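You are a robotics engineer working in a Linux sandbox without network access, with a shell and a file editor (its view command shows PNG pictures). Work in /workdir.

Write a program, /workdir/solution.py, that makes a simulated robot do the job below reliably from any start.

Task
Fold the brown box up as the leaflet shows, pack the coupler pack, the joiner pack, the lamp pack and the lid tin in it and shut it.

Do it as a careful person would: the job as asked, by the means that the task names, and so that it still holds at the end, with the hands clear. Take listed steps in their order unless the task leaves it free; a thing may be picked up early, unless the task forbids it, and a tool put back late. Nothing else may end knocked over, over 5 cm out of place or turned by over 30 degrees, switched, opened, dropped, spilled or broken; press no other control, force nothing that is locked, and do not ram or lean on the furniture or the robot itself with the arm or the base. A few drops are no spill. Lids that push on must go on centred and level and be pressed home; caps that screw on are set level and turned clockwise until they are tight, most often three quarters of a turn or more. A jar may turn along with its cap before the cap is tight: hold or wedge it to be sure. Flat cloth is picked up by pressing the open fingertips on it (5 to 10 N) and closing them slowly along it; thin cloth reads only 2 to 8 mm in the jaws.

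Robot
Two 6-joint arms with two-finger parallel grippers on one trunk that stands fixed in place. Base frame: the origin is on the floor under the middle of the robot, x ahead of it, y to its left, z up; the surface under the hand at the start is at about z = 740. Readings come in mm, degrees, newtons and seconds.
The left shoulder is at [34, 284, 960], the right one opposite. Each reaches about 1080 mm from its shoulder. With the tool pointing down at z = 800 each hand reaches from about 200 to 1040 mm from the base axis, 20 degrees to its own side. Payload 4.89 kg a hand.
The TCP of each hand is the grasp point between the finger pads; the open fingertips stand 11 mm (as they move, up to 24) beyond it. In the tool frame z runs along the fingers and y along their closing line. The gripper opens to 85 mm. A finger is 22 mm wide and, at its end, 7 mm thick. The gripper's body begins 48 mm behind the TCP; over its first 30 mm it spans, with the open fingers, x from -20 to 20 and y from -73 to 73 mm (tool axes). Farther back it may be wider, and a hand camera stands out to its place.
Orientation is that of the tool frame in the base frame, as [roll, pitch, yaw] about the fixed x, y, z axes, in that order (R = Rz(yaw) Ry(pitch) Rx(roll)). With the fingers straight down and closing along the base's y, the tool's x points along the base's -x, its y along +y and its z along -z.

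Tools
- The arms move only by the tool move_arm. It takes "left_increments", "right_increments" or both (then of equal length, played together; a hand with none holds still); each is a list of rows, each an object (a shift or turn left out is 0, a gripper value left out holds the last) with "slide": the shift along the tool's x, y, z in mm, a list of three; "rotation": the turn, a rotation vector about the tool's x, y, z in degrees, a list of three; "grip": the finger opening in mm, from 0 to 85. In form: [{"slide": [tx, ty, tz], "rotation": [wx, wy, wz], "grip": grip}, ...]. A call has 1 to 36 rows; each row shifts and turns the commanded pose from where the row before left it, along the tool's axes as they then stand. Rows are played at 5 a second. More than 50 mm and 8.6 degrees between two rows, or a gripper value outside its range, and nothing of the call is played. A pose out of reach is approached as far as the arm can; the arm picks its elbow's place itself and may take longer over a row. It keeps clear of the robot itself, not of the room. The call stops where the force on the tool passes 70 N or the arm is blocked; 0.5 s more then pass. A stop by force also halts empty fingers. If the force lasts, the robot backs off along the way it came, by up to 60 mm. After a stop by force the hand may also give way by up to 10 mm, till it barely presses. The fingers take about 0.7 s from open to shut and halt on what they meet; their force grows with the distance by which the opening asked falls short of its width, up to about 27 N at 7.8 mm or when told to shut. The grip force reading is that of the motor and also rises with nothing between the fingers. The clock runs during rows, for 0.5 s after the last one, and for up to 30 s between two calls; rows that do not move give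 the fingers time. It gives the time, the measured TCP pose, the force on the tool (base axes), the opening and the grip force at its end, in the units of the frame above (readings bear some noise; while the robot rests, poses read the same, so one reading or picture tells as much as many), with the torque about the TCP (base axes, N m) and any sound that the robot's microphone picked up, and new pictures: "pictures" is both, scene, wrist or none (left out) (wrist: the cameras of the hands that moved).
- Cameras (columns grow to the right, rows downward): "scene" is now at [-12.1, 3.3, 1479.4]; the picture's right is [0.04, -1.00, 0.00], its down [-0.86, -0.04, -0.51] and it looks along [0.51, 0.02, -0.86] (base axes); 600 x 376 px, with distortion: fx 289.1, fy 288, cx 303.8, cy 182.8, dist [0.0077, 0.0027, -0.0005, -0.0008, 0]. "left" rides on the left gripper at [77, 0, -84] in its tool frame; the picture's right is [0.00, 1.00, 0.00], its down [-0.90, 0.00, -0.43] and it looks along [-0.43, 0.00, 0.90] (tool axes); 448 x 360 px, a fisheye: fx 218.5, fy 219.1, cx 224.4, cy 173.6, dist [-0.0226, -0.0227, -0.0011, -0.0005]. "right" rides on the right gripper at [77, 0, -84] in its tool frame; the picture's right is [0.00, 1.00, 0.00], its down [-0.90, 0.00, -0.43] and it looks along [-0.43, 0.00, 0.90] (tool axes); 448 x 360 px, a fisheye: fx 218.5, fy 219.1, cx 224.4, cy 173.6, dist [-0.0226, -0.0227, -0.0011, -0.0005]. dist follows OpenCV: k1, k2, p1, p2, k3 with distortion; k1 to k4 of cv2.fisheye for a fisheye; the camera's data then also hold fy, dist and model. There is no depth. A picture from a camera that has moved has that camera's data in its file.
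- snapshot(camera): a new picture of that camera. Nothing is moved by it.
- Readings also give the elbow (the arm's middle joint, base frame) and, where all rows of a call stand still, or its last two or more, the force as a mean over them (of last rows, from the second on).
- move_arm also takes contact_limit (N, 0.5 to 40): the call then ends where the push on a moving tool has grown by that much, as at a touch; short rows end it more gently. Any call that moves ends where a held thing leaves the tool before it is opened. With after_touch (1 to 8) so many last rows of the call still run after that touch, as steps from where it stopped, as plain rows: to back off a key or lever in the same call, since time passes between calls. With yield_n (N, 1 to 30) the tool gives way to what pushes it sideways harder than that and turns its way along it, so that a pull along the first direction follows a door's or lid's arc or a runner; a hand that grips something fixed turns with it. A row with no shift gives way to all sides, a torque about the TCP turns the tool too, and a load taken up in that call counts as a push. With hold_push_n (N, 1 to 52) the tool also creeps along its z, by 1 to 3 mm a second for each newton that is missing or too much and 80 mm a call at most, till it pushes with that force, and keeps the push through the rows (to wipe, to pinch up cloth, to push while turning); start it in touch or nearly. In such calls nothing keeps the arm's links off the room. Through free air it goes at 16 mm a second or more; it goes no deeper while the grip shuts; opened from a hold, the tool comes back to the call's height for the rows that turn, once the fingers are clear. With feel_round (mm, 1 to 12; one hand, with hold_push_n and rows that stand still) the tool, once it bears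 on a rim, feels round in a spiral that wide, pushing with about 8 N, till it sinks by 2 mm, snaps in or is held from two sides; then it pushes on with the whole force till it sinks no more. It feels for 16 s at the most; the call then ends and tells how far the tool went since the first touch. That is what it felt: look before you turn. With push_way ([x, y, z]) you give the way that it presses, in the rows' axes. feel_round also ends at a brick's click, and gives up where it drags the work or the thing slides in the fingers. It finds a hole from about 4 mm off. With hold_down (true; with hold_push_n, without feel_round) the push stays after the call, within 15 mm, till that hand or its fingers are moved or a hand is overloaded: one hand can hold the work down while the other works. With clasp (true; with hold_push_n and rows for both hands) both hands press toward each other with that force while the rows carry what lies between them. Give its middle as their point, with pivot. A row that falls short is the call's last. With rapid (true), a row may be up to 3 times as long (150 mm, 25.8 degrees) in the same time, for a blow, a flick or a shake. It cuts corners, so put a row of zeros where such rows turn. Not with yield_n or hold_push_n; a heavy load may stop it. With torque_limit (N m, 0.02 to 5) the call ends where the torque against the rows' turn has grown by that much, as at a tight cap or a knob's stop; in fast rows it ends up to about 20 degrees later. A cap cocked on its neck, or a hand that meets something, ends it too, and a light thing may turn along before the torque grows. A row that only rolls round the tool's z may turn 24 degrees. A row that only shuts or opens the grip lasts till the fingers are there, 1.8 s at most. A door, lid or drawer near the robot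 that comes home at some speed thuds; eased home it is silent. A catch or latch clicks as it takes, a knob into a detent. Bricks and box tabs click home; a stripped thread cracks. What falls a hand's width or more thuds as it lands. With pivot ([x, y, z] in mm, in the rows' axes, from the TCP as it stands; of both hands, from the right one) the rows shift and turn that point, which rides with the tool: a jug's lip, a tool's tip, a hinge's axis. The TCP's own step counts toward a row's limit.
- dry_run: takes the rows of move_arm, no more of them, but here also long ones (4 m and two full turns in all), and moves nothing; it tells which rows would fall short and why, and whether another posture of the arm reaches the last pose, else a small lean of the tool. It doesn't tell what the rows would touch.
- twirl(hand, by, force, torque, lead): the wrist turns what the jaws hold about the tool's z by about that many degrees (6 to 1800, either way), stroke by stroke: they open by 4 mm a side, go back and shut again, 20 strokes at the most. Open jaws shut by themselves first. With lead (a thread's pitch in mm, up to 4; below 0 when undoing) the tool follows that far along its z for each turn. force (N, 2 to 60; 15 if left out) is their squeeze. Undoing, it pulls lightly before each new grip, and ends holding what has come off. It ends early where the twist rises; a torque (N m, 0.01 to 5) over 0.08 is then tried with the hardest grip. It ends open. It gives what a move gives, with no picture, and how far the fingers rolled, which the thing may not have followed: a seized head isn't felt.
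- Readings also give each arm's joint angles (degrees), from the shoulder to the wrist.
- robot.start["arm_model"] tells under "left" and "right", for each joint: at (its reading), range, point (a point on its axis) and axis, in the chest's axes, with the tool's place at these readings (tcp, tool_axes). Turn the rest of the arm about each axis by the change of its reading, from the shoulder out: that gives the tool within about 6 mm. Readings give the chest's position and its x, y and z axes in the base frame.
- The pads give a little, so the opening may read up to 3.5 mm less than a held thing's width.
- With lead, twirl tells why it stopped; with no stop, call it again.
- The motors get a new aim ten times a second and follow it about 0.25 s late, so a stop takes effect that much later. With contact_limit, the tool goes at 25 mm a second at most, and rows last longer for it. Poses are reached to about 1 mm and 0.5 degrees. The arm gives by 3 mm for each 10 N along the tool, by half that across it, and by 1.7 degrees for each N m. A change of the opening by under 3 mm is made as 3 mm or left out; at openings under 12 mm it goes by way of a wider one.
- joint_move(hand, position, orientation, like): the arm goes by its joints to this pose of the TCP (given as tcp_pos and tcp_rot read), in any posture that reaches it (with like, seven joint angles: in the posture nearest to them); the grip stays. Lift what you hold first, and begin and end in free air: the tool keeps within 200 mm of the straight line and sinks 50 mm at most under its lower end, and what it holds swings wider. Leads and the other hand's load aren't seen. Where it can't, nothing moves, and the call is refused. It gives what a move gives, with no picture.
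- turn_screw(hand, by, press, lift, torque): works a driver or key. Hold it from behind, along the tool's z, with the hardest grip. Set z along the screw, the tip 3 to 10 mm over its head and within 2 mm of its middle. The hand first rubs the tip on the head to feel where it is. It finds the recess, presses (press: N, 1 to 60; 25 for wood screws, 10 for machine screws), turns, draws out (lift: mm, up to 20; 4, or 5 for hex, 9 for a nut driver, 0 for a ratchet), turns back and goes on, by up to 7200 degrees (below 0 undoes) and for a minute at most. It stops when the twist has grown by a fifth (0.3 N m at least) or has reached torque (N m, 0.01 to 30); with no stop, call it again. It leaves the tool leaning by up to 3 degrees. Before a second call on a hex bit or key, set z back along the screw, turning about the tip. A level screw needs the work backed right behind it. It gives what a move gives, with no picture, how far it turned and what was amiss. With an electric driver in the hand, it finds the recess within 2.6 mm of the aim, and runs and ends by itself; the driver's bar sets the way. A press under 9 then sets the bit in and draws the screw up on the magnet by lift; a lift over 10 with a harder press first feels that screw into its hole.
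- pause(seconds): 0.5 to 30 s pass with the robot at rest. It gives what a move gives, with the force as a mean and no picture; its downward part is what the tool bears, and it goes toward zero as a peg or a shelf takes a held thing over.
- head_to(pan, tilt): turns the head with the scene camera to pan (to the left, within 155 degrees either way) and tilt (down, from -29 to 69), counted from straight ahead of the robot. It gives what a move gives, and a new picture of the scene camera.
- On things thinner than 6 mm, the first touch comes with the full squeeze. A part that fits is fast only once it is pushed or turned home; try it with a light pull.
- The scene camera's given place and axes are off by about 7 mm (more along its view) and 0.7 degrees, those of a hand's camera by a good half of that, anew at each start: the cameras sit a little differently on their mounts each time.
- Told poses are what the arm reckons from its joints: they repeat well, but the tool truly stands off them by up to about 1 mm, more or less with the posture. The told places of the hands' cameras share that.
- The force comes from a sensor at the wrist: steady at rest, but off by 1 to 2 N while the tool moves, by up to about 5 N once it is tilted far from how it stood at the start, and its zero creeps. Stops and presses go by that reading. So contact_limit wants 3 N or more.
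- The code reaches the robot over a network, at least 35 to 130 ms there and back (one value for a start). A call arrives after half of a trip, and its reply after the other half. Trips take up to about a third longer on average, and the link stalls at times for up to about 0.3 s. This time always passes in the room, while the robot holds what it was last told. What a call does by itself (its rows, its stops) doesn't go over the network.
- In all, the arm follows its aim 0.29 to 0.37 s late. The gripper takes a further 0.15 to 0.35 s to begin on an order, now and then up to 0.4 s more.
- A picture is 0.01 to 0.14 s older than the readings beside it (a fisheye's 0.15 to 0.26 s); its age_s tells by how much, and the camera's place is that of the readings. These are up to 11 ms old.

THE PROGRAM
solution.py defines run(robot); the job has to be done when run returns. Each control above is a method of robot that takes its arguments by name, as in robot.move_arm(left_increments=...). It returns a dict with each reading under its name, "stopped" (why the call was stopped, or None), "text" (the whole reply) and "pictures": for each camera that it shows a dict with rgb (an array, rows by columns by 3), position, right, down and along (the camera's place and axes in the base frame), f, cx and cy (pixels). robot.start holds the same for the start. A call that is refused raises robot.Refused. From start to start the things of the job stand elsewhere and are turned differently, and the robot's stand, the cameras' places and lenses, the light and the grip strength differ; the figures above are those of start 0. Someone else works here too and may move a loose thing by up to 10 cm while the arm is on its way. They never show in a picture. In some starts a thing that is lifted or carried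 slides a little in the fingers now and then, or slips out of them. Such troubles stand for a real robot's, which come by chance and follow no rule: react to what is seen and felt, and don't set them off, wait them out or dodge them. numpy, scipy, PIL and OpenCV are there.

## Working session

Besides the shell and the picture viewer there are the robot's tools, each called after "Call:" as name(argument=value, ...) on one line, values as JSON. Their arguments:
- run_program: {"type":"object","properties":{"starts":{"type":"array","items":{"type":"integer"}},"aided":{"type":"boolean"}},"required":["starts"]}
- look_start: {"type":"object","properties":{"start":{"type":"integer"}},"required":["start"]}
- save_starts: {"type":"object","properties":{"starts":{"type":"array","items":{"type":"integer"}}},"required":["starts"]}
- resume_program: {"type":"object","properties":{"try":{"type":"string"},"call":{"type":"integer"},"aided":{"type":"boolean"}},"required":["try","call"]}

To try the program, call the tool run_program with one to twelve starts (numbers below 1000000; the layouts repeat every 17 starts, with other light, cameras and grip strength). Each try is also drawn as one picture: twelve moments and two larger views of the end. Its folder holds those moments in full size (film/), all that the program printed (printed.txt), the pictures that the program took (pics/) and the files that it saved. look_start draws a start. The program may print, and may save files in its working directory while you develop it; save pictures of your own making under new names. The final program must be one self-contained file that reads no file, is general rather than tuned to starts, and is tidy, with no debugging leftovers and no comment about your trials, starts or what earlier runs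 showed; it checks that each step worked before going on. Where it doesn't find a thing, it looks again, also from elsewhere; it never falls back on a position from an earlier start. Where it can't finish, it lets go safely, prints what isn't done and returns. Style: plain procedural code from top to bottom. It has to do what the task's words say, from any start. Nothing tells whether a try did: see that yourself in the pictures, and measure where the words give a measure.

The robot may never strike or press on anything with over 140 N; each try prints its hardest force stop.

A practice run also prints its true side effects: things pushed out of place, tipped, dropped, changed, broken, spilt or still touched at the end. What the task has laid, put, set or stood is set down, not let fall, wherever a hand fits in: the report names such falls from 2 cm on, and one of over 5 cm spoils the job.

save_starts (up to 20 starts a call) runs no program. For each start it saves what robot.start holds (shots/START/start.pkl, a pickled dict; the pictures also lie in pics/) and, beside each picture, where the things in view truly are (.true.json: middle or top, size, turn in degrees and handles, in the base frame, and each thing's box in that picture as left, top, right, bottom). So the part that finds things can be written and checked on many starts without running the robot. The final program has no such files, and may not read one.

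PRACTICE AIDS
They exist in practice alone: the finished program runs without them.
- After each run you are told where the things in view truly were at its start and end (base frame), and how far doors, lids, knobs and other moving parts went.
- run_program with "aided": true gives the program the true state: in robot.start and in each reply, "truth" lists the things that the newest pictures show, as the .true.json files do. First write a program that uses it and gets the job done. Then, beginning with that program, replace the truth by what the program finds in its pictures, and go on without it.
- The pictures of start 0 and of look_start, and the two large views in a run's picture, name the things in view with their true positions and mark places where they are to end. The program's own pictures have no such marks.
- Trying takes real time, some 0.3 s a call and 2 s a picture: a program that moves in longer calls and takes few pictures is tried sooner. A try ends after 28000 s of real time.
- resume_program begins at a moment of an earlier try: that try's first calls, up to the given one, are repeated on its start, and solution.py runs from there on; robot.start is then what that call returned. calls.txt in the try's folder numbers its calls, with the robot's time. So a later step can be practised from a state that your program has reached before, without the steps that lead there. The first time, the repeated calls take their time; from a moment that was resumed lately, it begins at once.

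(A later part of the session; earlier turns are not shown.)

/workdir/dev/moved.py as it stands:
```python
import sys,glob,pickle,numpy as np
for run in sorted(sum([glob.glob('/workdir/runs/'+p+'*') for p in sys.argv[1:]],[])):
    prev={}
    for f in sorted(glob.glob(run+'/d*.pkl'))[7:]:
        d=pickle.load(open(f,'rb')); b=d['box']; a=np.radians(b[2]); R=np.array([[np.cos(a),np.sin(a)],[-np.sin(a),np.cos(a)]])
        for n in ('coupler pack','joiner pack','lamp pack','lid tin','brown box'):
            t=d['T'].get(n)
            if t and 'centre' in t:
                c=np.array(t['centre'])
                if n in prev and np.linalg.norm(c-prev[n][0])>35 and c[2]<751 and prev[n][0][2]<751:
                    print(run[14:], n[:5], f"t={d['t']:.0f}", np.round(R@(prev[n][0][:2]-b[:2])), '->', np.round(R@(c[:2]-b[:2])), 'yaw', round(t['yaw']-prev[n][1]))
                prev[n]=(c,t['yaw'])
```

```bash
cd /workdir && cat src/b_see.py src/b_things.py
```

```text
# ---------------------------------------------------------------- cameras

def as_view(picture, camera):
    """A picture with its logarithmic brightness and two colour ratios."""
    log_rgb = np.log(picture['rgb'].astype(np.float32) + 3)
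    tones = np.dstack([log_rgb[..., 1], log_rgb[..., 0] - log_rgb[..., 1], log_rgb[..., 2] - log_rgb[..., 1]])
    return dict(picture, camera=camera, tones=tones, smooth=cv2.GaussianBlur(tones, (0, 0), 1.2))


def look(*cameras):
    wait(0.5)
    return [as_view(S['robot'].snapshot(camera=camera)['pictures'][camera], camera) for camera in cameras]


def eye(view, mount=None):
    """A camera's true place and axes: those told, corrected by how it was found to sit on its mount."""
    mount = S['mount'][view['camera']] if mount is None else mount
    axes = np.column_stack([view['right'], view['down'], view['along']])
    return view['position'] + axes @ mount[:3], axes @ turn(mount[3:])


def project(view, points, mount=None):
    """Pixels of points given in the base frame; what the camera can't see comes out far off the picture."""
    place, axes = eye(view, mount)
    x, y, z = np.moveaxis((points - place) @ axes, -1, 0)
    k = view['dist']
    if view['model'] == 'fisheye':
        r = np.hypot(x, y) + 1e-9
        t = np.arctan2(r, z)
        scale = np.where(t < 1.04, t * np.polyval([k[3], k[2], k[1], k[0], 1], t * t), 50) / r
        a, b = x * scale, y * scale
    else:
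        x, y = np.clip(x / np.maximum(z, 1), -2, 2), np.clip(y / np.maximum(z, 1), -2, 2)
        r2 = x * x + y * y
        scale = np.polyval([k[4], k[1], k[0], 1], r2)
        a = x * scale + 2 * k[2] * x * y + k[3] * (r2 + 2 * x * x)
        b = y * scale + 2 * k[3] * x * y + k[2] * (r2 + 2 * y * y)
    return np.stack([view['cx'] + view['f'] * a, view['cy'] + view['fy'] * b], -1)


def sample(image, pixels):
    """An image's values at a two-dimensional array of pixels; nan off the picture."""
    pixels = pixels.astype(np.float32)
    return cv2.remap(image, pixels[..., 0], pixels[..., 1], cv2.INTER_LINEAR,
                     borderMode=cv2.BORDER_CONSTANT, borderValue=[np.nan] * 4)


def plane(centre, half, cell, height=0.0):
    """A square grid of points level with the table, in the base frame: x by row, y by column."""
    steps = np.arange(-half, half + cell / 2, cell)
    x, y = np.meshgrid(centre[0] + steps, centre[1] + steps, indexing='ij')
    return np.dstack([x, y, np.full_like(x, TABLE + height)])


def wood_tones(view):
    """The table top's brightness and colour in this picture."""
    tones = sample(view['smooth'], project(view, plane(S['origin'], 320, 8))).reshape(-1, 3)
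    tones = tones[(tones[:, 1] > 0) & (tones[:, 1] < 0.4) & (tones[:, 2] < -0.2) & (tones[:, 0] > 3.4)]
    return np.median(tones, 0) if len(tones) > 20 else np.array([4.9, 0.17, -0.4])


def card_image(view):
    """How much like card, as against wood, each pixel is; nan where it is neither. This mix of colours hides the grain."""
    if 'card' not in view:
        wood = wood_tones(view)
        light, red, blue = np.moveaxis(view['smooth'] - wood, -1, 0)
        brown = (light > -1.5) & (red > -0.11) & (red < 0.3) & (blue > -0.5) & (blue < 0.22)
        brown = ndimage.binary_erosion(ndimage.binary_closing(brown, iterations=1), iterations=1)
        view['card'] = np.where(brown, (view['tones'] - wood) @ np.float32([-0.5, 2, 1]), np.nan).astype(np.float32)
    return view['card']


# ---------------------------------------------------------------- finding the box

def mirrored(half):
    return half + [(u, -v) for u, v in half[::-1]]


def blank_panels():
    """The flat blank's panels: the one each hangs on, a point of its crease, the way it points and its outline."""
    panels = {
        'floor': (None, (0, 0), 0, mirrored([(-59.3, 91.5), (59.3, 91.5)])),
        'front': ('floor', (-59.3, 0), 180, mirrored([(-104.3, 91.5), (-59.3, 91.5)])),
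        'top': ('front', (-104.3, 0), 180, mirrored([(-111, 88), (-104.3, 88)])),
        'inner': ('top', (-111, 0), 180, mirrored([(-153, 86), (-111, 88)])),
        'back': ('floor', (59.3, 0), 0, mirrored([(59.3, 91.5), (104.3, 91.5)])),
        'lid': ('back', (104.3, 0), 0, mirrored([(104.3, 89), (212.4, 89)])),
        'flap': ('lid', (212.4, 0), 0, mirrored([(212.4, 82), (249, 70.5)])),
    }
    for s in (1, -1):
        def side_of(outline):
            return [(u, v * s) for u, v in outline]
        panels['side', s] = ('floor', (0, 91.5 * s), 90 * s, side_of([(-55.7, 91.5), (-55.7, 136), (55.7, 136), (55.7, 91.5)]))
        panels['wing', s] = ('lid', (0, 87.5 * s), 90 * s, side_of([(111, 87.5), (118, 101), (125, 109), (140, 118), (153, 123.8), (192.5, 123.8), (205, 87.5)]))
        panels['ear', s, -1] = (('side', s), (-55.7, 0), 180, side_of([(-55.7, 93.5), (-55.7, 134), (-92, 134), (-113, 125), (-113, 93.5)]))
        panels['ear', s, 1] = (('side', s), (55.7, 0), 0, side_of([(55.7, 93.5), (55.7, 134), (88, 134), (108.5, 124.5), (108.5, 93.5)]))
        panels['tab', s] = ('inner', (-153, 0), 180, side_of([(-153, 31), (-153, 67), (-156, 67), (-156, 31)]))
    return panels


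def slabs(angles):
    """The corners of each panel's two faces in the box's frame, with the creases folded by these angles."""
    frames, corners = {None: (np.eye(3), np.zeros(3))}, {}
    for name, (parent, hinge, out, outline) in blank_panels().items():
        R, t = frames[parent]
        fold, hinge = turn(np.cross(unit(out), UP) * angles.get(name, 0)), np.array([*hinge, 1.5])
        R, t = frames[name] = R @ fold, t + R @ (hinge - fold @ hinge)
        corners[name] = np.array([(u, v, z) for z in (0, 3) for u, v in outline]) @ R.T + t
    return corners


def placed(points, box):
    return points @ rz(box[2]).T + [box[0], box[1], TABLE]


def shadows(view, box, angles):
    """Each panel as this camera sees it against the table: its outline there, and the corners that make it, in the box's frame."""
    lamp = (eye(view)[0] - [box[0], box[1], TABLE]) @ rz(box[2])
    outlines = []
    for corners in slabs(angles).values():
        flat = lamp[:2] + (corners[:, :2] - lamp[:2]) * lamp[2] / np.maximum(lamp[2] - corners[:, 2:], 10)
        order = cv2.convexHull(flat.astype(np.float32), returnPoints=False)[:, 0]
        outlines.append((flat[order], corners[order]))
    return outlines


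def silhouette(view, box, angles):
    """Short pieces of the box's outline as this camera sees it, each as five points in a row; and the ways out from them."""
    outlines, pieces, marks, ways = shadows(view, box, angles), [], [], []
    for flat, corners in outlines:
        for a, b, p, q in zip(flat, np.roll(flat, -1, 0), corners, np.roll(corners, -1, 0)):
            count = int(np.linalg.norm(q - p) / 11)
            out = np.array([b[1] - a[1], a[0] - b[0], 0]) / max(np.linalg.norm(b - a), 1e-6)
            for k in (np.arange(count * 5).reshape(-1, 5, 1) + 1) / (count * 5 + 1):
                pieces.append(p + k * (q - p))
                marks.append(a + k[2] * (b - a))
                ways.append(out)
    pieces, marks, ways = np.array(pieces), np.array(marks), np.array(ways)
    free = np.ones(len(pieces), bool)
    for flat, _ in outlines:
        edge = np.roll(flat, -1, 0) - flat
        for reach in (1.0, 6.0):
            to = (marks + reach * ways[:, :2])[:, None] - flat
            free &= ~(edge[:, 0] * to[..., 1] > edge[:, 1] * to[..., 0]).all(1)
    if angles.get('top', 0) > 60 and angles.get('lid', 0) < 60:
        # The locked front wall's top is as light as the wood: what shows of it is its inner edge.
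        pieces[(pieces[:, :, 0] < -57).all(1) & (pieces[:, :, 2] > 44).all(1)] += [8.2, 0, 0]
    return pieces[free], ways[free]


def match_edges(view, box, angles, reach):
    """Look across each piece of the outline, up to `reach` mm either way, for the step from card to wood.

    Behind a raised edge the wood may lie in shadow, so there the step may go either way.
    Returns the pieces' middles, the picture's normals there, and where along these the steps are."""
    pieces, ways = silhouette(view, box, angles)
    pixels = project(view, placed(pieces, box))
    along = pixels[:, 4] - pixels[:, 0]
    normal = along[:, ::-1] * [1, -1] / np.maximum(np.linalg.norm(along, axis=1), 1e-6)[:, None]
    scale = ((project(view, placed(pieces[:, 2] + ways, box)) - pixels[:, 2]) * normal).sum(1)
    normal *= np.sign(scale)[:, None]
    limit = np.clip(np.abs(scale) * reach, 2.5, 16)
    steps = np.arange(-20, 20.1, 0.5)
    spots = pixels[:, :, None] + normal[:, None, None] * steps[:, None]
    profile = sample(card_image(view), spots.reshape(len(pieces), -1, 2)).reshape(len(pieces), 5, -1).mean(1)
    fall = -ndimage.gaussian_filter1d(profile, 2.0, axis=1, order=1, truncate=2.5) * 5
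    seen = np.isfinite(fall[:, len(steps) // 2]) & (np.abs(scale) > 0.15)
    fall = np.nan_to_num(np.maximum(fall, -0.6 * fall * (pieces[:, 2, 2:] > 15)))
    nearness = np.where(np.abs(steps) <= limit[:, None], 1 - 0.4 * (steps / limit[:, None]) ** 2, 0)
    peaks = fall * (fall == ndimage.maximum_filter1d(fall, 3, axis=1))
    best = np.clip(np.argmax(peaks * nearness, 1), 1, len(steps) - 2)
    before, peak, after = (fall[np.arange(len(pieces)), best + j] for j in (-1, 0, 1))
    shift = steps[best] + 0.25 * np.clip((before - after) / np.minimum(before - 2 * peak + after, -1e-6), -1, 1)
    found = seen & (peak > 0.06) & (np.abs(shift) <= limit)
    return {'points': pieces[found, 2], 'normal': normal[found], 'seen': seen.sum(),
            'goal': (pixels[found, 2] * normal[found]).sum(1) + shift[found]}


def misses(view, edges, box, mount=None):
    """By how many pixels the outline misses the edges that were matched to it."""
    return (project(view, placed(edges['points'], box), mount) * edges['normal']).sum(1) - edges['goal']


def evidence(views, box, angles):
    """How many pieces of the outline the pictures bear out, and how many they show at all."""
    edges = [match_edges(view, box, angles, 3) for view in views]
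    found = sum(np.exp(-(misses(view, e, box) / 2) ** 2).sum() for view, e in zip(views, edges))
    return found, max(sum(e['seen'] for e in edges), 30)


def contrast(view, box, angles, panel):
    """How well steps in brightness bear out the edges of one panel, be it seen against card or against wood."""
    light = view['tones'][..., 0]
    light = np.where(np.isfinite(card_image(view)) | (light > wood_tones(view)[0]), light, np.nan).astype(np.float32)
    corners, merit = shadows(view, box, angles)[list(blank_panels()).index(panel)][1], 0.0
    for p, q in zip(corners, np.roll(corners, -1, 0)):
        pixels = project(view, placed(np.linspace(p, q, 11)[1:-1], box))
        along = pixels[-1] - pixels[0]
        if np.linalg.norm(q - p) > 15 and np.linalg.norm(along) > 8:
            profiles = sample(light, pixels[:, None] + np.arange(-4, 5)[:, None] * along[::-1] * [1, -1] / np.linalg.norm(along))
            profiles = profiles[np.isfinite(profiles).all(1)]
            if len(profiles) > 3:
                step = np.abs((profiles[:, 3:] - profiles[:, :-3]).mean(0)).max()
                merit += np.linalg.norm(q - p) * len(profiles) / 100 * (min(step / 0.25, 1) - 0.5)
    return merit


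def fit_box(views, box, angles, reach=10, calibrate=False):
    """Fit the box's outline to edges up to `reach` mm off it, and with `calibrate` the cameras' mounts too.

    Returns the share of its visible outline that was found where it should be, and the box's pose."""
    cameras = sorted({view['camera'] for view in views}) if calibrate else []
    x = np.concatenate([box] + [S['mount'][camera] for camera in cameras])
    expected = np.concatenate([box, np.zeros(6 * len(cameras))])
    spread = np.array([6, 6, 3] + [4, 4, 4, 0.5, 0.5, 0.5] * len(cameras))

    def errors(y):
        mounts = dict(zip(cameras, y[3:].reshape(-1, 6)))
        seen = [misses(view, e, y[:3], mounts.get(view['camera'])) for view, e in zip(views, edges)]
        return np.concatenate(seen + [0.7 * (y - expected) / spread])

    for span in [span for span in (10, 6, 3, 2) if span <= reach]:
        edges = [match_edges(view, x[:3], angles, span) for view in views]
        x = least_squares(errors, x, loss='cauchy', f_scale=0.23 * span, x_scale=spread, max_nfev=15).x
        S['mount'].update(zip(cameras, x[3:].reshape(-1, 6)))
    found, seen = evidence(views, x[:3], angles)
    return found / seen, tuple(x[:3])


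def search_box(views, angles, centre, reach, headings):
    """The rough pose in which the box's outline matches the pictures best, within `reach` mm of a place."""
    cell, half = 3.0, 300
    grid = plane(centre, cell * round(reach / cell) + half, cell)
    slopes = []
    for view in views:
        card = sample(card_image(view), project(view, grid))
        known = np.isfinite(card).astype(np.float32)
        card = cv2.GaussianBlur(np.nan_to_num(card), (0, 0), 1) / np.maximum(cv2.GaussianBlur(known, (0, 0), 1), 1e-3)
        slope = np.dstack(np.gradient(card)) * cv2.erode(known, None)[..., None]
        slopes.append((slope / (np.linalg.norm(slope, axis=2, keepdims=True) + 0.025)).astype(np.float32))
    best = (-np.inf, None)
    for heading in headings:
        score = 0
        for view, slope in zip(views, slopes):
            shape = np.zeros((201, 201), np.float32)
            for flat, _ in shadows(view, (centre[0], centre[1], heading), angles):
                cells = (flat @ rz(heading)[:2, :2].T + half) / cell
                cv2.fillConvexPoly(shape, np.int32(np.clip(cells[:, ::-1], -2000, 2000) * 16), 1, shift=4)
            score = score + cv2.matchTemplate(slope, np.dstack(np.gradient(cv2.GaussianBlur(shape, (0, 0), 1.2))), cv2.TM_CCORR)
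        i, j = np.unravel_index(np.argmax(score), score.shape)
        best = max(best, (score[i, j], (*grid[i + 100, j + 100, :2], wrap(heading))))
    return np.array(best[1])


# ---------------------------------------------------------------- finding the things

THINGS = {
    'coupler pack': {'colour': 'red', 'size': (62, 40, 19), 'slot': (27, 35)},
    'lid tin': {'colour': 'white', 'size': (45, 45, 18), 'slot': (27, -41)},
    'joiner pack': {'colour': 'blue', 'size': (60, 36, 18), 'slot': (-21, 36)},
    'lamp pack': {'colour': 'green', 'size': (52, 38, 19), 'slot': (-21, -39)},
}


def colours(view):
    """Which pixels are red, blue, green, white or brown, judged against the table's own colour."""
    if 'colours' not in view:
        light, red, blue = np.moveaxis(cv2.GaussianBlur(view['tones'], (0, 0), 0.7) - wood_tones(view), -1, 0)
        warm, cool = 0.84 * red + 0.54 * blue, 0.84 * blue - 0.54 * red
        bar = (0.65 if view['camera'] == 'scene' else 1) + np.clip(-0.4 * light - 0.25, 0, 0.6)
        found = {'red': warm > 0.26 * bar, 'blue': cool > 0.28 + 0.2 * bar}
        found['green'] = (warm < -0.17 * bar) & (cool > 0.05) & ~found['blue']
        plain = ~(found['red'] | found['blue'] | found['green'])
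        found['white'] = plain & (cool > 0.125) & (light > -1)
        found['brown'] = plain & (cool <= 0.125) & (light > -1.8)
        view['colours'] = {colour: mask.astype(np.float32) for colour, mask in found.items()}
    return view['colours']


def spot_thing(view, name, centre, reach, lift=0.0):
    """Look for a thing within `reach` mm of a place, its underside `lift` mm over the table.

    Returns how good the sighting is and the thing's pose (x, y, heading) in the base frame, or None."""
    colour, (length, breadth, height) = THINGS[name]['colour'], THINGS[name]['size']
    cell = 1.0 if reach < 60 else 2.0
    grid = plane(centre, reach + 60, cell, lift + height * (1 if colour == 'white' else 0.5))
    pixels = project(view, grid)
    maps = {key: np.nan_to_num(sample(mask, pixels)) for key, mask in colours(view).items()}
    radius = np.hypot(*np.ogrid[-56:57:cell, -56:57:cell])

    def mean(image, inner, outer):
        ring = np.float32((radius >= inner) & (radius <= outer))
        return cv2.filter2D(image, -1, ring / ring.sum())

    own, white = maps[colour], maps['white']
    if colour == 'white':
        score = 2 * (mean(own - 2 * (maps['red'] + maps['blue'] + maps['green']), 0, 22) - mean(own, 25, 32)) - 0.9
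    else:
        score = np.minimum(4 * mean(own, 0, 32), mean(own + white, 0, 26)) - 2 * mean(own, 46, 56)
    score *= (mean(maps['brown'], 28, 56) > 0.22) & (np.linalg.norm(grid[..., :2] - centre[:2], axis=2) <= reach)
    peak = np.unravel_index(np.argmax(score), score.shape)
    if score[peak] < 0.5:
        return None
    sight = grid[peak] - eye(view)[0]
    merit = score[peak] - np.linalg.norm(sight) / 2000
    if colour == 'white':
        return merit, (*grid[peak][:2], 0.0)
    border = (own > 0.5) & (np.linalg.norm(grid - grid[peak], axis=2) < 50)
    label = (white > 0.5) & (ndimage.distance_transform_edt(~border) * cell < 14)
    parts, _ = ndimage.label(border | label if np.linalg.norm(sight) > 300 else border)
    areas = np.bincount(parts.ravel())[1:]
    middle, sides, heading = cv2.minAreaRect(np.float32(grid[np.isin(parts, 1 + np.flatnonzero(areas > 0.08 * areas.max()))][:, :2]))
    if not (length - 10 < max(sides) < length + 28 and breadth - 10 < min(sides) < breadth + 28):
        return None
    middle = middle - unit(bearing(sight))[:2] * breadth * height / (4 * -sight[2])
    return merit, (*middle, heading + 90 * (sides[1] > sides[0]))


def sight_thing(views, name, centre, reach):
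    """Take the best sighting of a thing as its pose. Returns whether there was one."""
    sightings = [sighting for view in views if (sighting := spot_thing(view, name, centre, reach))]
    if sightings:
        S['things'][name] = np.array(max(sightings)[1])
    return bool(sightings)


def thing(name):
    """A thing's place and heading in the box's frame."""
    x, y, heading = S['things'][name]
    return to_box([x, y, TABLE]), heading - S['box'][2]


def rim(name):
    """Points round a thing's top edge, in the box's frame."""
    (place, heading), (length, breadth, height) = thing(name), THINGS[name]['size']
    ring = np.array([unit(a) for a in range(0, 360, 9)])
    if length > breadth:
        ring /= np.abs(ring).max(1, keepdims=True)
    return place + (ring * [length / 2, breadth / 2, 0]) @ rz(heading).T + UP * height


def panel_points(angles):
    """Points along the edges and diagonals of the box's panels, in its own frame."""
    k = np.linspace(0, 1, 19)[:, None, None]
    return np.concatenate([(corners + k * (np.roll(corners, shift, 0) - corners)).reshape(-1, 3)
                           for corners in slabs(angles).values() for shift in (1, 2)])


# ---------------------------------------------------------------- looking

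def look_down(hand, place, side):
    """A picture from 300 mm over a place in the box's frame, with the camera on this side of the hand (base frame)."""
    camera = side - S['box'][2]
    R = tool(camera, camera, 5)
    lens = np.array([place[0], place[1], 300.0]) + 69 * unit(camera)
    travel(hand, lens - R @ [77, 0, -84 - finger_reach(85)], R, 85, 40)
    return look(hand)[0]


def survey():
    """Find the flat blank and the things, and learn from the blank how the cameras sit on their mounts."""
    for attempt in range(4):
        if attempt:
            park(*HANDS)
            note(S['robot'].head_to(pan=(0, 15, -15)[attempt - 1], tilt=55))
        S['mount'] = {camera: np.zeros(6) for camera in HANDS + ('scene',)}
        scene, views = look('scene')[0], []
        rough = search_box([scene], {}, (520, 0), 300, range(0, 360, 4))
        set_box(rough)
        for hand, side in (('left', 1), ('right', -1)):
            park(other(hand))
            views += [look_down(hand, (45, 0), a * side) for a in (60, 150, 240)]
        box = search_box(views, {}, rough, 45, rough[2] + np.arange(-8, 9, 2))
        for _ in range(2):
            share, box = fit_box(views, box, {}, calibrate=True)
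        log('survey', round(share, 2), np.array(box), S['mount']['left'], S['mount']['right'])
        if share > 0.5 and min(fit_box([view], box, {})[0] for view in views) > 0.4:
            set_box(box)
            S['mount']['scene'][:3] = np.append(box[:2] - rough[:2], 0) @ eye(scene)[1]
            S['survey'] = views + [scene]
            for name in THINGS:
                if not sight_thing(S['survey'], name, S['origin'], 480):
                    search_for(name)
                compare(name)
            return
    raise RuntimeError('the flat box was not found')


def find_box():
    """Look at the box with both hands' cameras and set its frame anew. Returns by how far it has moved."""
    old = S['box']
    for attempt in range(3):
        views = S['views'] = look(*HANDS)
        share, box = max(fit_box(views, old, S['angles'], reach) for reach in (3, 10))
        if share < 0.6:
            rough = search_box(views + look('scene'), S['angles'], old, 130 + 100 * attempt, old[2] + np.arange(-44, 45, 4))
            rival, elsewhere = fit_box(views, rough, S['angles'])
            log('    rival', round(share, 2), round(rival, 2), elsewhere - old)
            if rival > share + 0.05:
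                share, box = rival, elsewhere
        if share > 0.35:
            set_box((box[0], box[1], old[2] + wrap(box[2] - old[2])))
            compare('box', share, old)
            for name in set(S['things']) - S['packed'] - {S['carried']}:
                sight_thing(views, name, S['things'][name], 120)
            return np.linalg.norm((S['box'] - old) * [1, 1, 2.5]) + 100 * attempt
        if S['carried']:
            break
        park(*HANDS)
    raise RuntimeError('the box was lost from sight')


def best_fold(choices, panel=None):
    """Which of these sets of crease angles the last pictures bear out best, going by the box's outline and by one panel's edges."""
    merits = []
    for choice in choices:
        angles = {**S['angles'], **choice}
        found, seen = evidence(S['views'], S['box'], angles)
        merits.append(found - seen / 2 + sum(contrast(view, S['box'], angles, panel) for view in S['views'] if panel))
    log('    folds', *choices[0], np.round(merits).astype(int))
    merits[0] += 3
    best = choices[int(np.argmax(merits))]
    S['angles'].update(best)
    return best


def search_for(name):
    """Look for a thing all over the table: from the head and the parked hands first, then from above, place by place."""
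    park(*HANDS)
    if sight_thing(look('scene', *HANDS), name, S['origin'], 480):
        return
    for x, y in [(0, 0), (-100, 230), (120, 230), (-100, -230), (120, -230)]:
        hand, spot = 'left' if y >= 0 else 'right', S['origin'] + [x, y, 0]
        park(other(hand))
        if sight_thing([look_down(hand, to_box(spot), 180)], name, spot, 260):
            return
    raise RuntimeError(f'the {name} was not found')
```

```bash
cd /workdir && cat src/c_fold.py src/z_dev.py; cat dev/build.sh dev/sum.sh dev/margins.sh
```

```text
# ---------------------------------------------------------------- folding

def hover(hand, place, R, opening):
    """Bring the hand over a place on the box and look at the box from there, till it stays where it was seen last."""
    for _ in range(4):
        travel(hand, (place[0], place[1], S['clear']), R, opening, 40)
        if find_box() < 8:
            return
    raise RuntimeError('the box does not stay in one place')


def stand_up(hand, place, R, angles):
    """Let go of the box and check from over a place on it that these panels stand at about these angles."""
    S['angles'].update(angles)
    park(hand, other(hand))
    hover(hand, place, R, 20)
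    return all([best_fold([{panel: a} for a in (angle, 55, 38, 19, 0)], panel)[panel] == angle for panel, angle in angles.items()])


def hold_box(holder, spot, held, newtons, hand, place, R, opening):
    """Pin the box to the table at a spot with one hand, and bring the other over its place of work.

    A thing that lies there is put aside first."""
    spot = np.array(spot, float)
    for _ in range(6):
        park(hand)
        hover(holder, spot, held, 20)
        travel(holder, spot + UP * 25, held, 20)
        move(holder, [(spot + UP * 7, held, 20)], 8)
        bear_down(holder, newtons)
        say('hold', holder)
        hover(hand, place, R, opening)
        room = {name: room_for_hand(rim(name), (*place, 0), bearing(R[:, 0]), opening) for name in THINGS}
        nearest = min(room, key=room.get)
        if room[nearest] < S['margin']:
            S['margin'] = 6
            clear_away(nearest)
        elif np.linalg.norm(tip(holder) - spot - UP * 3) < 8:
            return
    raise RuntimeError('the box could not be held down with room to work on it')


def catch_edge(hand, edge, out, R, opening, preload, standoff):
    """Set the fingertips on the table beside an edge and press their sides against it.

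    Returns the place aimed at and the place where the edge was felt, or None if no edge was felt."""
    n = unit(out)
    p = np.array([edge[0], edge[1], 0.0]) + standoff * n
    travel(hand, p + UP * 50, R, opening)
    if move(hand, [(p + UP * 30, R, opening), (p + UP * 6, R, opening)], 5, contact_limit=6):
        say('blocked', hand)
        S['margin'] = 25
        return None
    move(hand, [(p + UP * 4, R, opening)])
    free = force(hand)
    p = p - UP * 0.5
    for _ in range(5):
        move(hand, [(p, R, opening)])
        if (force(hand) - free)[2] > 1.5:
            break
        p = p - UP * 0.8
    p = p - (standoff - 10) * n
    for _ in range(7):
        move(hand, [(p, R, opening)], 4)
        push = (force(hand) - free) @ n
        if push > preload - 1.5:
            say(f'catch, edge off {(tip(hand) - 11 * n - [edge[0], edge[1], 0]) @ n:.1f}', hand)
            return p, tip(hand) - 11 * n
        p = p - n * min(3, (preload - push) / 3)
    say('no edge', hand)
    move(hand, [(p + 20 * n + UP * 3, R, opening)])
    return None


def lift_panel(hand, hinge, out, length, R, opening, preload, end=80, standoff=16):
    """Break a flat panel's crease by carrying its edge up on the sides of the fingers.

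    Returns where the hinge was felt to be, or None if the edge wasn't caught."""
    n = unit(out)
    caught = catch_edge(hand, np.array([hinge[0], hinge[1], 0.0]) + n * length, out, R, opening, preload, standoff)
    if not caught:
        rise(hand)
        return None
    p, edge = caught
    arc = [p - n * length * (1 - cosd(a)) + UP * length * sind(a) for a in np.linspace(0, end, int(end / 6) + 1)[1:]]
    move(hand, [(q, R, opening) for q in arc], 20)
    say('lifted', hand)
    move(hand, [(arc[-1] + 8 * n + 8 * UP, R, opening), (p + 10 * n + UP * (length + 5), R, opening)], 15)
    return edge - n * length


def overfold(hand, hinge, out, length, R, opening, start, end, dwell, overlap=12, height=0.0):
    """Push a raised panel well past upright and hold it there, so that it springs back to about upright."""
    n, foot = unit(out), np.array([hinge[0], hinge[1], height])

    def at(a):
        if a <= 90:
            return foot + n * (length * cosd(a) + 1.5 * sind(a) + 11) + UP * (length * sind(a) - overlap)
        r = length - overlap
        return foot + n * (r * cosd(a) + 1.5 * sind(a) + 11) + UP * (1.5 + r * sind(a) - 1.5 * cosd(a))

    behind = foot + n * (length + 16)
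    move(hand, [(behind + UP * (length + 5), R, opening), (behind + UP * max(2, length * sind(start) - overlap), R, opening)])
    move(hand, [(at(a), R, opening) for a in np.linspace(start, end, int((end - start) / 8) + 2)], 15)
    wait(dwell)
    say('overfolded', hand)
    back = [at(a) for a in np.linspace(end, 0.4 * end, 8)[1:]]
    move(hand, [(q, R, opening) for q in back + [back[-1] + 8 * n + 40 * UP]], 15)


def fold_up(hand, panel, angle, hinge, out, length, R, opening, preload, end, dwell, overlap):
    """Fold a panel up from the table. Returns whether it stands."""
    inside = hinge - 30 * unit(out)[:2]
    if S['angles'].get(panel, 0) < 25:
        hinge = lift_panel(hand, hinge, out, length, R, opening, preload)
    if hinge is not None:
        overfold(hand, hinge, out, length, R, opening, 38, end, dwell, overlap)
    return stand_up(hand, inside, R, {panel: angle})


def hold_for_side(s):
    """The hand from the far side pins the floor, so that the other is free to work on side s."""
    hand, holder, spot = S['hand'][s], S['hand'][-s], (0, -45 * s, 3)
    R = facing(hand, (0, 130 * s, 0), 90 * s)
    hold_box(holder, spot, facing(holder, spot, -90 * s, -90 * s, 15), 27, hand, (0, 152 * s), R, 50)
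    return hand, R


def fold_side(s):
    hand, R = hold_for_side(s)
    return fold_up(hand, ('side', s), 81, (0, 91.5 * s), 90 * s, 45, R, 50, 11, 138, 15, 12)


def sweep_ear(hand, camera, s, e, end=157):
    """Sweep the ear at the front (e = -1) or back (e = 1) end of side s inward."""

    def at(a, gap=0):
        along, n = np.array([cosd(a), -sind(a)]), np.array([sind(a), cosd(a)])
        c = np.array([55.7, 93.5]) + 35 * along + n * (1.5 + 11 * abs(n[1]) + 10 * abs(n[0]) + gap)
        return np.array([e * c[0], s * c[1], 12.0]), tool(camera, bearing([e * n[0], s * n[1]]), 9 * cosd(a) + 9), 0

    p, R, _ = at(0, 14)
    travel(hand, p + UP * 58, R, 0)
    move(hand, [(p, R, 0)] + [at(a) for a in np.linspace(0, end, 17)], 15)
    wait(3)
    say('ear', hand)
    p, R, _ = at(end - 30)
    move(hand, [at(end - 15), (p, R, 0), (p + UP * 58, R, 0)], 20)


def true_up_side(hand, R, s):
    """Folding the ears drags the side outward; push it upright again."""
    travel(hand, (0, 125 * s, 70), R, 30)
    move(hand, [((0, 125 * s, 33), R, 30), ((0, 111 * s, 33), R, 30)], 15)
    move(hand, [((0, 102.5 * s, 33), R, 30)], 5)
    move(hand, [((0, 120 * s, 35), R, 30), ((0, 125 * s, 70), R, 30)], 15)


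def fold_ears(s):
    hand, R = hold_for_side(s)
    for e in (-1, 1):
        sweep_ear(hand, bearing(R[:, 0]), s, e)
    true_up_side(hand, R, s)
    return stand_up(hand, (0, 60 * s), R, {('side', s): 81, ('ear', s, -1): 88, ('ear', s, 1): 88})


def hold_for_front(place, opening):
    m = S['mirror']
    hand, holder, spot = S['hand'][-m], S['hand'][m], (20, 12 * m, 3)
    R = facing(hand, (-140, 0, 0), 180)
    hold_box(holder, spot, facing(holder, spot, 45 * m, 45 * m, 22), 42, hand, place, R, opening)
    return hand, R


def crease_front():
    """Fold the inner wall over, then raise the front wall as far as it stays by itself.

    The edge is carried on too tight an arc: that keeps the narrow wall top on the table, and the outer crease gives."""
    hand, R = hold_for_front((-168, 0), 36)
    if not S['angles'].get('inner'):
        hinge = lift_panel(hand, (-115, 0), 180, 37, R, 36, 13)
        if hinge is None:
            return False
        overfold(hand, (hinge[0] + 5, 0), 180, 41, R, 36, 25, 165, 5, height=4)
        dbg('inner')
    lift_panel(hand, (-59.3, 0), 180, 51, R, 36, 9)
    S['angles'].update({'front': 38, 'top': 8, 'inner': 82})
    park(hand)
    find_box()
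    return best_fold([{'front': 38, 'top': 8, 'inner': 82}, {'front': 0, 'top': 8, 'inner': 82},
                      {'front': 0, 'top': 0, 'inner': 0}])['front'] > 0


def pinch_front():
    """Take the front wall and the inner wall between the jaws, and pinch them together over the ears."""
    m = S['mirror']
    hand, v = S['hand'][-m], -15 * m
    camera = bearing(facing(hand, (-60, v, 0), -90 * m, 180, 30)[:, 0])

    def at(u, z, lean, opening):
        """The pose with the outer fingertip at (u, z)."""
        return np.array([u + opening / 2 * cosd(lean), v, z + opening / 2 * sind(lean)]), tool(camera, 180, lean), opening

    def scoop(a, lean, opening):
        r, depth = (36, 0) if 90 - a <= lean else (53, 17)
        return at(-59.3 - r * cosd(a) - 1.5 * sind(a) + depth * sind(lean),
                  1.5 + r * sind(a) - 1.5 * cosd(a) - depth * cosd(lean), lean, opening)

    p, R, opening = at(-103, 14, 30, 74)
    travel(hand, p - R[:, 2] * 60, R, opening)
    move(hand, [(p, R, opening)], 15)
    say('straddle', hand)
    move(hand, [scoop(a, np.interp(a, [35, 80], [30, 42]), np.interp(a, [35, 80], [74, 62])) for a in range(35, 90, 6)])
    say('scooped', hand)
    for stage in [(-62, 35, 42, 40), (-62, 35, 33, 38), (-62, 35, 19, 33), (-61.5, 34, 3, 26), (-61.3, 27, 0, 21),
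                  (-61, 22, 0, 16), (-61, 19, 0, 12), (-61, 17, 0, 8), (-60, 16, 0, 3), (-59.5, 14.5, 0, 0)]:
        move(hand, [at(*stage)], 4)
        say(f'{stage}', hand)
        if np.linalg.norm(force(hand)) > 32:
            return False
    return width(hand) < 14


def press_tabs_home():
    """One hand presses on top of the front wall while the other eases its pinch, till the tabs click into the floor."""
    m = S['mirror']
    pincher, hand = S['hand'][-m], S['hand'][m]
    place, held = aimed(hand)
    move(hand, [((place[0], place[1], 90), held, 20)], 20)
    u, v = tip(pincher)[0] - 0.5, 65 * m
    R = facing(hand, (u, v, 50), 90 * m, 90 * m, 25)
    move(hand, [((20, 80 * m, 90), R, 0), ((u, v, 80), R, 0), ((u, v, 60), R, 0)], 20)
    move(hand, [((u, v, 53), R, 0)], 4)
    for newtons in (44, 52, 52):
        bear_down(hand, newtons)
        say(f'press clicks {S["clicks"]}', hand, pincher)
        for opening in (6, 9, 12, 0):
            if S['clicks'] < 2:
                grip(pincher, opening)
                say(f'grip {opening} clicks {S["clicks"]}', hand, pincher)
        if S['clicks'] >= 2:
            break
    move(hand, [((u, v, 80), R, 0)])


def roll_front():
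    """Bring the front wall upright and lock the inner wall down over the ears. Returns whether the tabs clicked home."""
    hand, _ = hold_for_front((-125, 0), 36)
    S['clicks'] = 0
    if pinch_front():
        press_tabs_home()
    place, R = tip(hand), aimed(hand)[1]
    move(hand, [(place, R, 28)])
    move(hand, [((place[0], place[1], 70), R, 28)])
    locked = {'front': 89.5, 'top': 80, 'inner': 99, ('side', 1): 89, ('side', -1): 89}
    S['angles'].update(locked)
    park(*HANDS)
    find_box()
    sprung = [{'front': front, 'top': top, 'inner': 90} for front in (40, 55, 70) for top in (10, 45)]
    return best_fold([locked] + sprung) == locked and S['clicks'] >= 2


def fold_flap():
    """The flap is left a little short of upright: its springback against the inner wall is what keeps the lid shut."""
    m = S['mirror']
    hand, holder = S['hand'][m], S['hand'][-m]
    spot, R = (120, 0, 3), facing(hand, (240, 0, 0), 180)
    hold_box(holder, spot, facing(holder, spot, 180, 180, 25), 40, hand, (264, 0), R, 36)
    return fold_up(hand, 'flap', 80, (212.4, 0), 0, 36.2, R, 36, 14, 140, 10, 9)


def fold_wing(s):
    hand, holder = S['hand'][s], S['hand'][-s]
    spot, R = (160, -35 * s, 3), facing(hand, (172, 120 * s, 0), 90 * s)
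    hold_box(holder, spot, facing(holder, spot, -90 * s, -90 * s, 15), 32, hand, (172, 139 * s), R, 14)
    return fold_up(hand, ('wing', s), 94, (172, 87.5 * s), 90 * s, 35.7, R, 14, 11, 168, 3, 9)


SHUT = {'back': 88, 'lid': 92}
LID_POSES = [(back, 4) for back in range(0, 67, 6)] + [(50, 30), (52, 55), (70, 55), (85, 55), (87, 70), (88, 80)]


def behind_lid(back, lid, r, R, opening):
    """The pose in which the fingers bear on the lid's outside, r from its hinge, with the back wall and lid so folded."""
    t, lean = back + lid, np.degrees(np.arctan2(-R[0, 2], -R[2, 2]))
    along, n = np.array([cosd(t), 0, sind(t)]), np.array([sind(t), 0, -cosd(t)])
    p = np.array([59.3 + 45 * cosd(back), 0, 1.5 + 45 * sind(back)]) + r * along + 1.5 * n
    if t < 90 - lean:
        p, n = p + (108 - r) * (along - [sind(lean), 0, cosd(lean)]), np.array([cosd(lean), 0, -sind(lean)])
    return p + n * (11 * abs(n @ R[:, 0]) + 7 * abs(n @ R[:, 1])), R, opening


def see_lid():
    """Draw both hands back, the one behind the lid first, and see how the back wall and the lid stand."""
    park(S['hand'][S['mirror']], S['hand'][-S['mirror']])
    for _ in range(2):
        find_box()
        best = best_fold([SHUT] + [{'back': back, 'lid': lid} for back, lid in LID_POSES])
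    return best


def raise_back_wall():
    """Carry the lid up till the back wall has been upright; it springs back halfway, which leaves the box open to pack."""
    m = S['mirror']
    hand, holder = S['hand'][m], S['hand'][-m]
    spot, R = (0, -10 * m, 3), facing(hand, (200, 0, 0), 180)
    hold_box(holder, spot, facing(holder, spot, 180, 180, 18), 35, hand, (240, 0), R, 36)
    if S['angles'].get('back', 0) < 10 and lift_panel(hand, (59.3, 0), 0, 154.6, R, 36, 9, end=62, standoff=26) is None:
        return False
    S['clear'] = 165
    dbg('back lifted')
    arc = [behind_lid(b, 0, 92, tool(bearing(R[:, 0]), 0, min(4 + 0.55 * b, 25)), 36) for b in range(15, 91, 5)]
    p, R, _ = arc[0]
    move(hand, [((235, 0, 140), R, 36), ((235, 0, p[2] + 25), R, 36), (p + [15, 0, 0], R, 36)], 25)
    move(hand, arc, 20)
    wait(8)
    say('back up', hand)
    move(hand, arc[:2:-1], 20)
    S['angles'].update({'back': 42, 'lid': 5})
    return see_lid()['back'] >= 30


def push_lid_over():
    """One hand pushes the lid over. The other first keeps the box from sliding, then tucks the flap in."""
    m = S['mirror']
    hand, guide = S['hand'][m], S['hand'][-m]
    stay = facing(guide, (-72, 0, 0), 180, 180, 11)
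    aside = tool(bearing(stay[:, 0]), -90 * m, 22)
    camera = bearing(facing(hand, (100, 0, 100), 40 * m)[:, 0])

    def at(back, lid, r=72, lean=32):
        p, R, _ = behind_lid(back, lid, r, tool(camera, 35 * m, lean), 0)
        return p + [0, 6 * m, 0], R, 0

    def guide_at(u, z):
        return (u, -6 * m, z), aside, 0

    def jammed():
        return np.linalg.norm(force(hand) - free) > 16

    park(hand)
    hover(guide, (-90, 0), stay, 60)
    travel(guide, (-84, 0, 60), stay, 60)
    move(guide, [((-84, 0, 36), stay, 60), ((-72.3, 0, 36), stay, 60)], 8)
    p, R, _ = at(30, 0, 92)
    travel(hand, p + [22, 0, 25], R, 0)
    free = force(hand)
    arc = [(p + [8, 0, 0], R, 0)] + [at(b, 0, 92) for b in range(30, 80, 10)] + [at(90, lid) for lid in (0, 10, 20, 30, 40, 50, 55)]
    move(hand, arc[:7], 15)
    move(hand, arc[7:])
    say('lid 55', hand, guide)
    move(guide, [((-77, 0, 40), stay, 60), ((-78, 0, 55), stay, 30), guide_at(-76, 54.5)], 5)
    for u, lid in [(-76, 64), (-58.5, 70), (-58.5, 76), (-61.5, 80)]:
        if not jammed():
            move(guide, [guide_at(u, 54.5)], 4)
            move(hand, [at(90, lid)], 4)
            say(f'lid {lid}', hand, guide)
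    tucked = not jammed()
    move(guide, [guide_at(-68, 57), ((-120, -70 * m, 90), aside, 0)], 15)
    dbg('guide off', guide)
    if not tucked:
        move(hand, arc[::-1] + [(p + [22, 0, 25], R, 0)], 15)
        return False
    move(hand, [at(90, lid, 72, lean) for lid, lean in [(82, 24), (85, 16), (88, 8), (90, 0)]], 4)
    place, R = aimed(hand)
    free = force(hand)
    for z in (44, 40, 37, 35, 33):
        move(hand, [((place[0], place[1], z), R, 0)], 3)
        say(f'press {z}', hand)
        if (force(hand) - free)[2] > 21:
            break
    wait(15)
    dbg('pressed', hand)
    move(hand, [((place[0], place[1], 50), R, 0)], 2)
    move(hand, [((place[0], place[1], 70), R, 0)], 5)
    return True


def shut_lid():
    pushed = push_lid_over()
    S['angles'].update(SHUT if pushed else {'back': 52, 'lid': 55})
    return see_lid() == SHUT and pushed


# ---------------------------------------------------------------- DEV
import pickle
np.set_printoptions(precision=1, suppress=True, linewidth=200)
def log(*a):
    with open('log.txt', 'a') as f: print(*a, file=f)
def say(msg, *hs):
    r = S['reply']
    log(f"[{r['time_s']:.0f}] {msg}", *[f"| {h[0]} {tip(h)} F{force(h)} w{width(h):.0f}" for h in hs], ('STOP ' + r['stopped'][:110]) if r.get('stopped') and hs else '')
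def log_stop(rows):
    if 'changed by' not in S['reply']['stopped']: say('!!', *rows)
def log_lean(hand, shift, gap):
    n = np.linalg.norm(shift)
    if n > 1 and n > S.get('leaned', 0) + 4: log('    lean', hand, shift, f'gap {np.linalg.norm(gap):.0f}')
    S['leaned'] = max(n, S.get('leaned', 0)) if n > 1 else 0
def log_short(reply):
    ls = [l[:200] for l in reply['text'].splitlines() if 'short' in l or 'reach' in l]
    if ls: log('   ~~', ls)
SHORT = lambda n: ''.join(w[0] for w in n[10:].split()).upper() if n[10:] not in ('lid', 'lid flap') else n[10:].split()[-1]
def snap(cams):
    T = {}; pics = {}
    for c in cams:
        r = S['robot'].snapshot(camera=c); pics[c] = r['pictures'][c]
        for t in r.get('truth', []): T[t['name']] = t
    S['T'] = T
    return T, pics
def look(*cameras):
    wait(0.5)
    old = S.get('T', {}); T, pics = snap(cameras)
    if cameras == ('scene',): S['T'] = {**old, **T}
    S['n'] = S.get('n', 0) + 1
    pickle.dump({'pics': pics, 'T': T, 'box': S['box'], 'angles': dict(S['angles']), 'mount': dict(S.get('mount', {})), 'things': dict(S['things']), 't': S['reply']['time_s']}, open(f"d{S['n']:03d}.pkl", 'wb'))
    return [as_view(pics[c], c) for c in cameras]
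def creases(T):
    return ' '.join(f"{SHORT(n)}={t['now']:.0f}" for n, t in sorted(T.items()) if 'now' in t and 'box' in n and abs(t['now']) > 1.5)
def box_error(T):
    b = T.get('brown box')
    return np.append(-to_box(b['centre'])[:2], wrap(S['box'][2] - b['yaw'] - 90, 180)) if b and 'centre' in b else None
def compare(name, share=None, old=None):
    T = S.get('T', {})
    if name == 'box':
        e = box_error(T); c = creases(T)
        log(f"    find d{S['n']} {share:.2f} moved {S['box'] - old} err {e}", 'BAD' if e is not None and np.abs(e * [1, 1, 2]).max() > 2.6 else '', c if c != S.get('c') and 'folds' in S.get('last', 'folds') else ''); S['c'] = c
    elif name in S['things']:
        t = T.get(name); p, h = thing(name)
        log(f"    {name} d{S['n']} {p[:2]} {wrap(h, 180):.0f}", *((f"err {p[:2] - to_box(t['centre'])[:2]} {wrap(S['things'][name][2] - t['yaw'], 180) * (name != 'lid tin'):.0f} z{t['centre'][2] - 740:.0f}",) if t and 'centre' in t else ()))
def dbg(msg, cams='scene'):
    if 'truth' not in S['robot'].start and msg not in ('end', 'FAILED'): return
    T, _ = snap(cams.split())
    log('    ', msg, creases(T), box_error(T))
def dev_start(todo):
    return todo
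#!/bin/bash
cd /workdir/src; cat "$@" > ../solution.py; python3 -m py_compile ../solution.py && python3 -m pyflakes ../solution.py 2>/dev/null
#!/bin/bash
for x in /workdir/runs/$1*; do echo "## $x $(tail -1 $x/printed.txt)"; grep -h 'lean\|~~\|TROUBLE\|FAILED\|BAD\|NOT DONE\|lost\|blocked\|no edge\|aside\| end ' $x/log.txt | cut -c1-${2:-190} | head -${3:-25}; done; date
for k in "'side'" "'ear'" "'wing'" flap "front top inner [[]" "front top inner (" back; do echo -n "$k: "; grep -h "folds.*$k" /workdir/runs/$1*/log.txt | sed 's/.*\[//; s/\]//' | awk '{m=-999; for(i=2;i<=NF;i++) if($i>m) m=$i; printf "%d ", $1-m} END{print ""}'; done
```

```bash
cd /workdir && cp -r src old/src4 && python3 dev/moved.py 064 | cut -c1-200; python3 dev/moved.py 061 | cut -c1-200; ls old; grep -n "say(\|dbg(\|log(\|log_stop(\|log_short(\|log_lean(\|compare(\|dev_start" src/{a_base,b_see,b_things,c_fold,d_pack,e_job}.py | grep -v "^[^:]*:[0-9]*: *\(say\|dbg\|log\|log_stop\|log_short\|log_lean\|compare\)("
```

```text
064_start34 lamp  t=537 [ 124. -189.] -> [ 214. -190.] yaw 0
064_start37 lamp  t=171 [ -23. -205.] -> [  51. -222.] yaw -3
064_start38 lamp  t=801 [  86. -203.] -> [  27. -199.] yaw 0
064_start43 lid t t=702 [-214. -105.] -> [-163. -147.] yaw -8
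064_start45 coupl t=656 [-132.  192.] -> [-169.  265.] yaw 0
064_start48 lamp  t=523 [ 102. -193.] -> [  51. -211.] yaw -3
061_start18 brown t=851 [ 0. -0.] -> [46. 53.] yaw 28
061_start18 brown t=968 [1. 1.] -> [-63.  -8.] yaw 20
src1
src2
src4
src/b_see.py:7:    log_rgb = np.log(picture['rgb'].astype(np.float32) + 3)
src/e_job.py:50:    todo = dev_start(todo)
```

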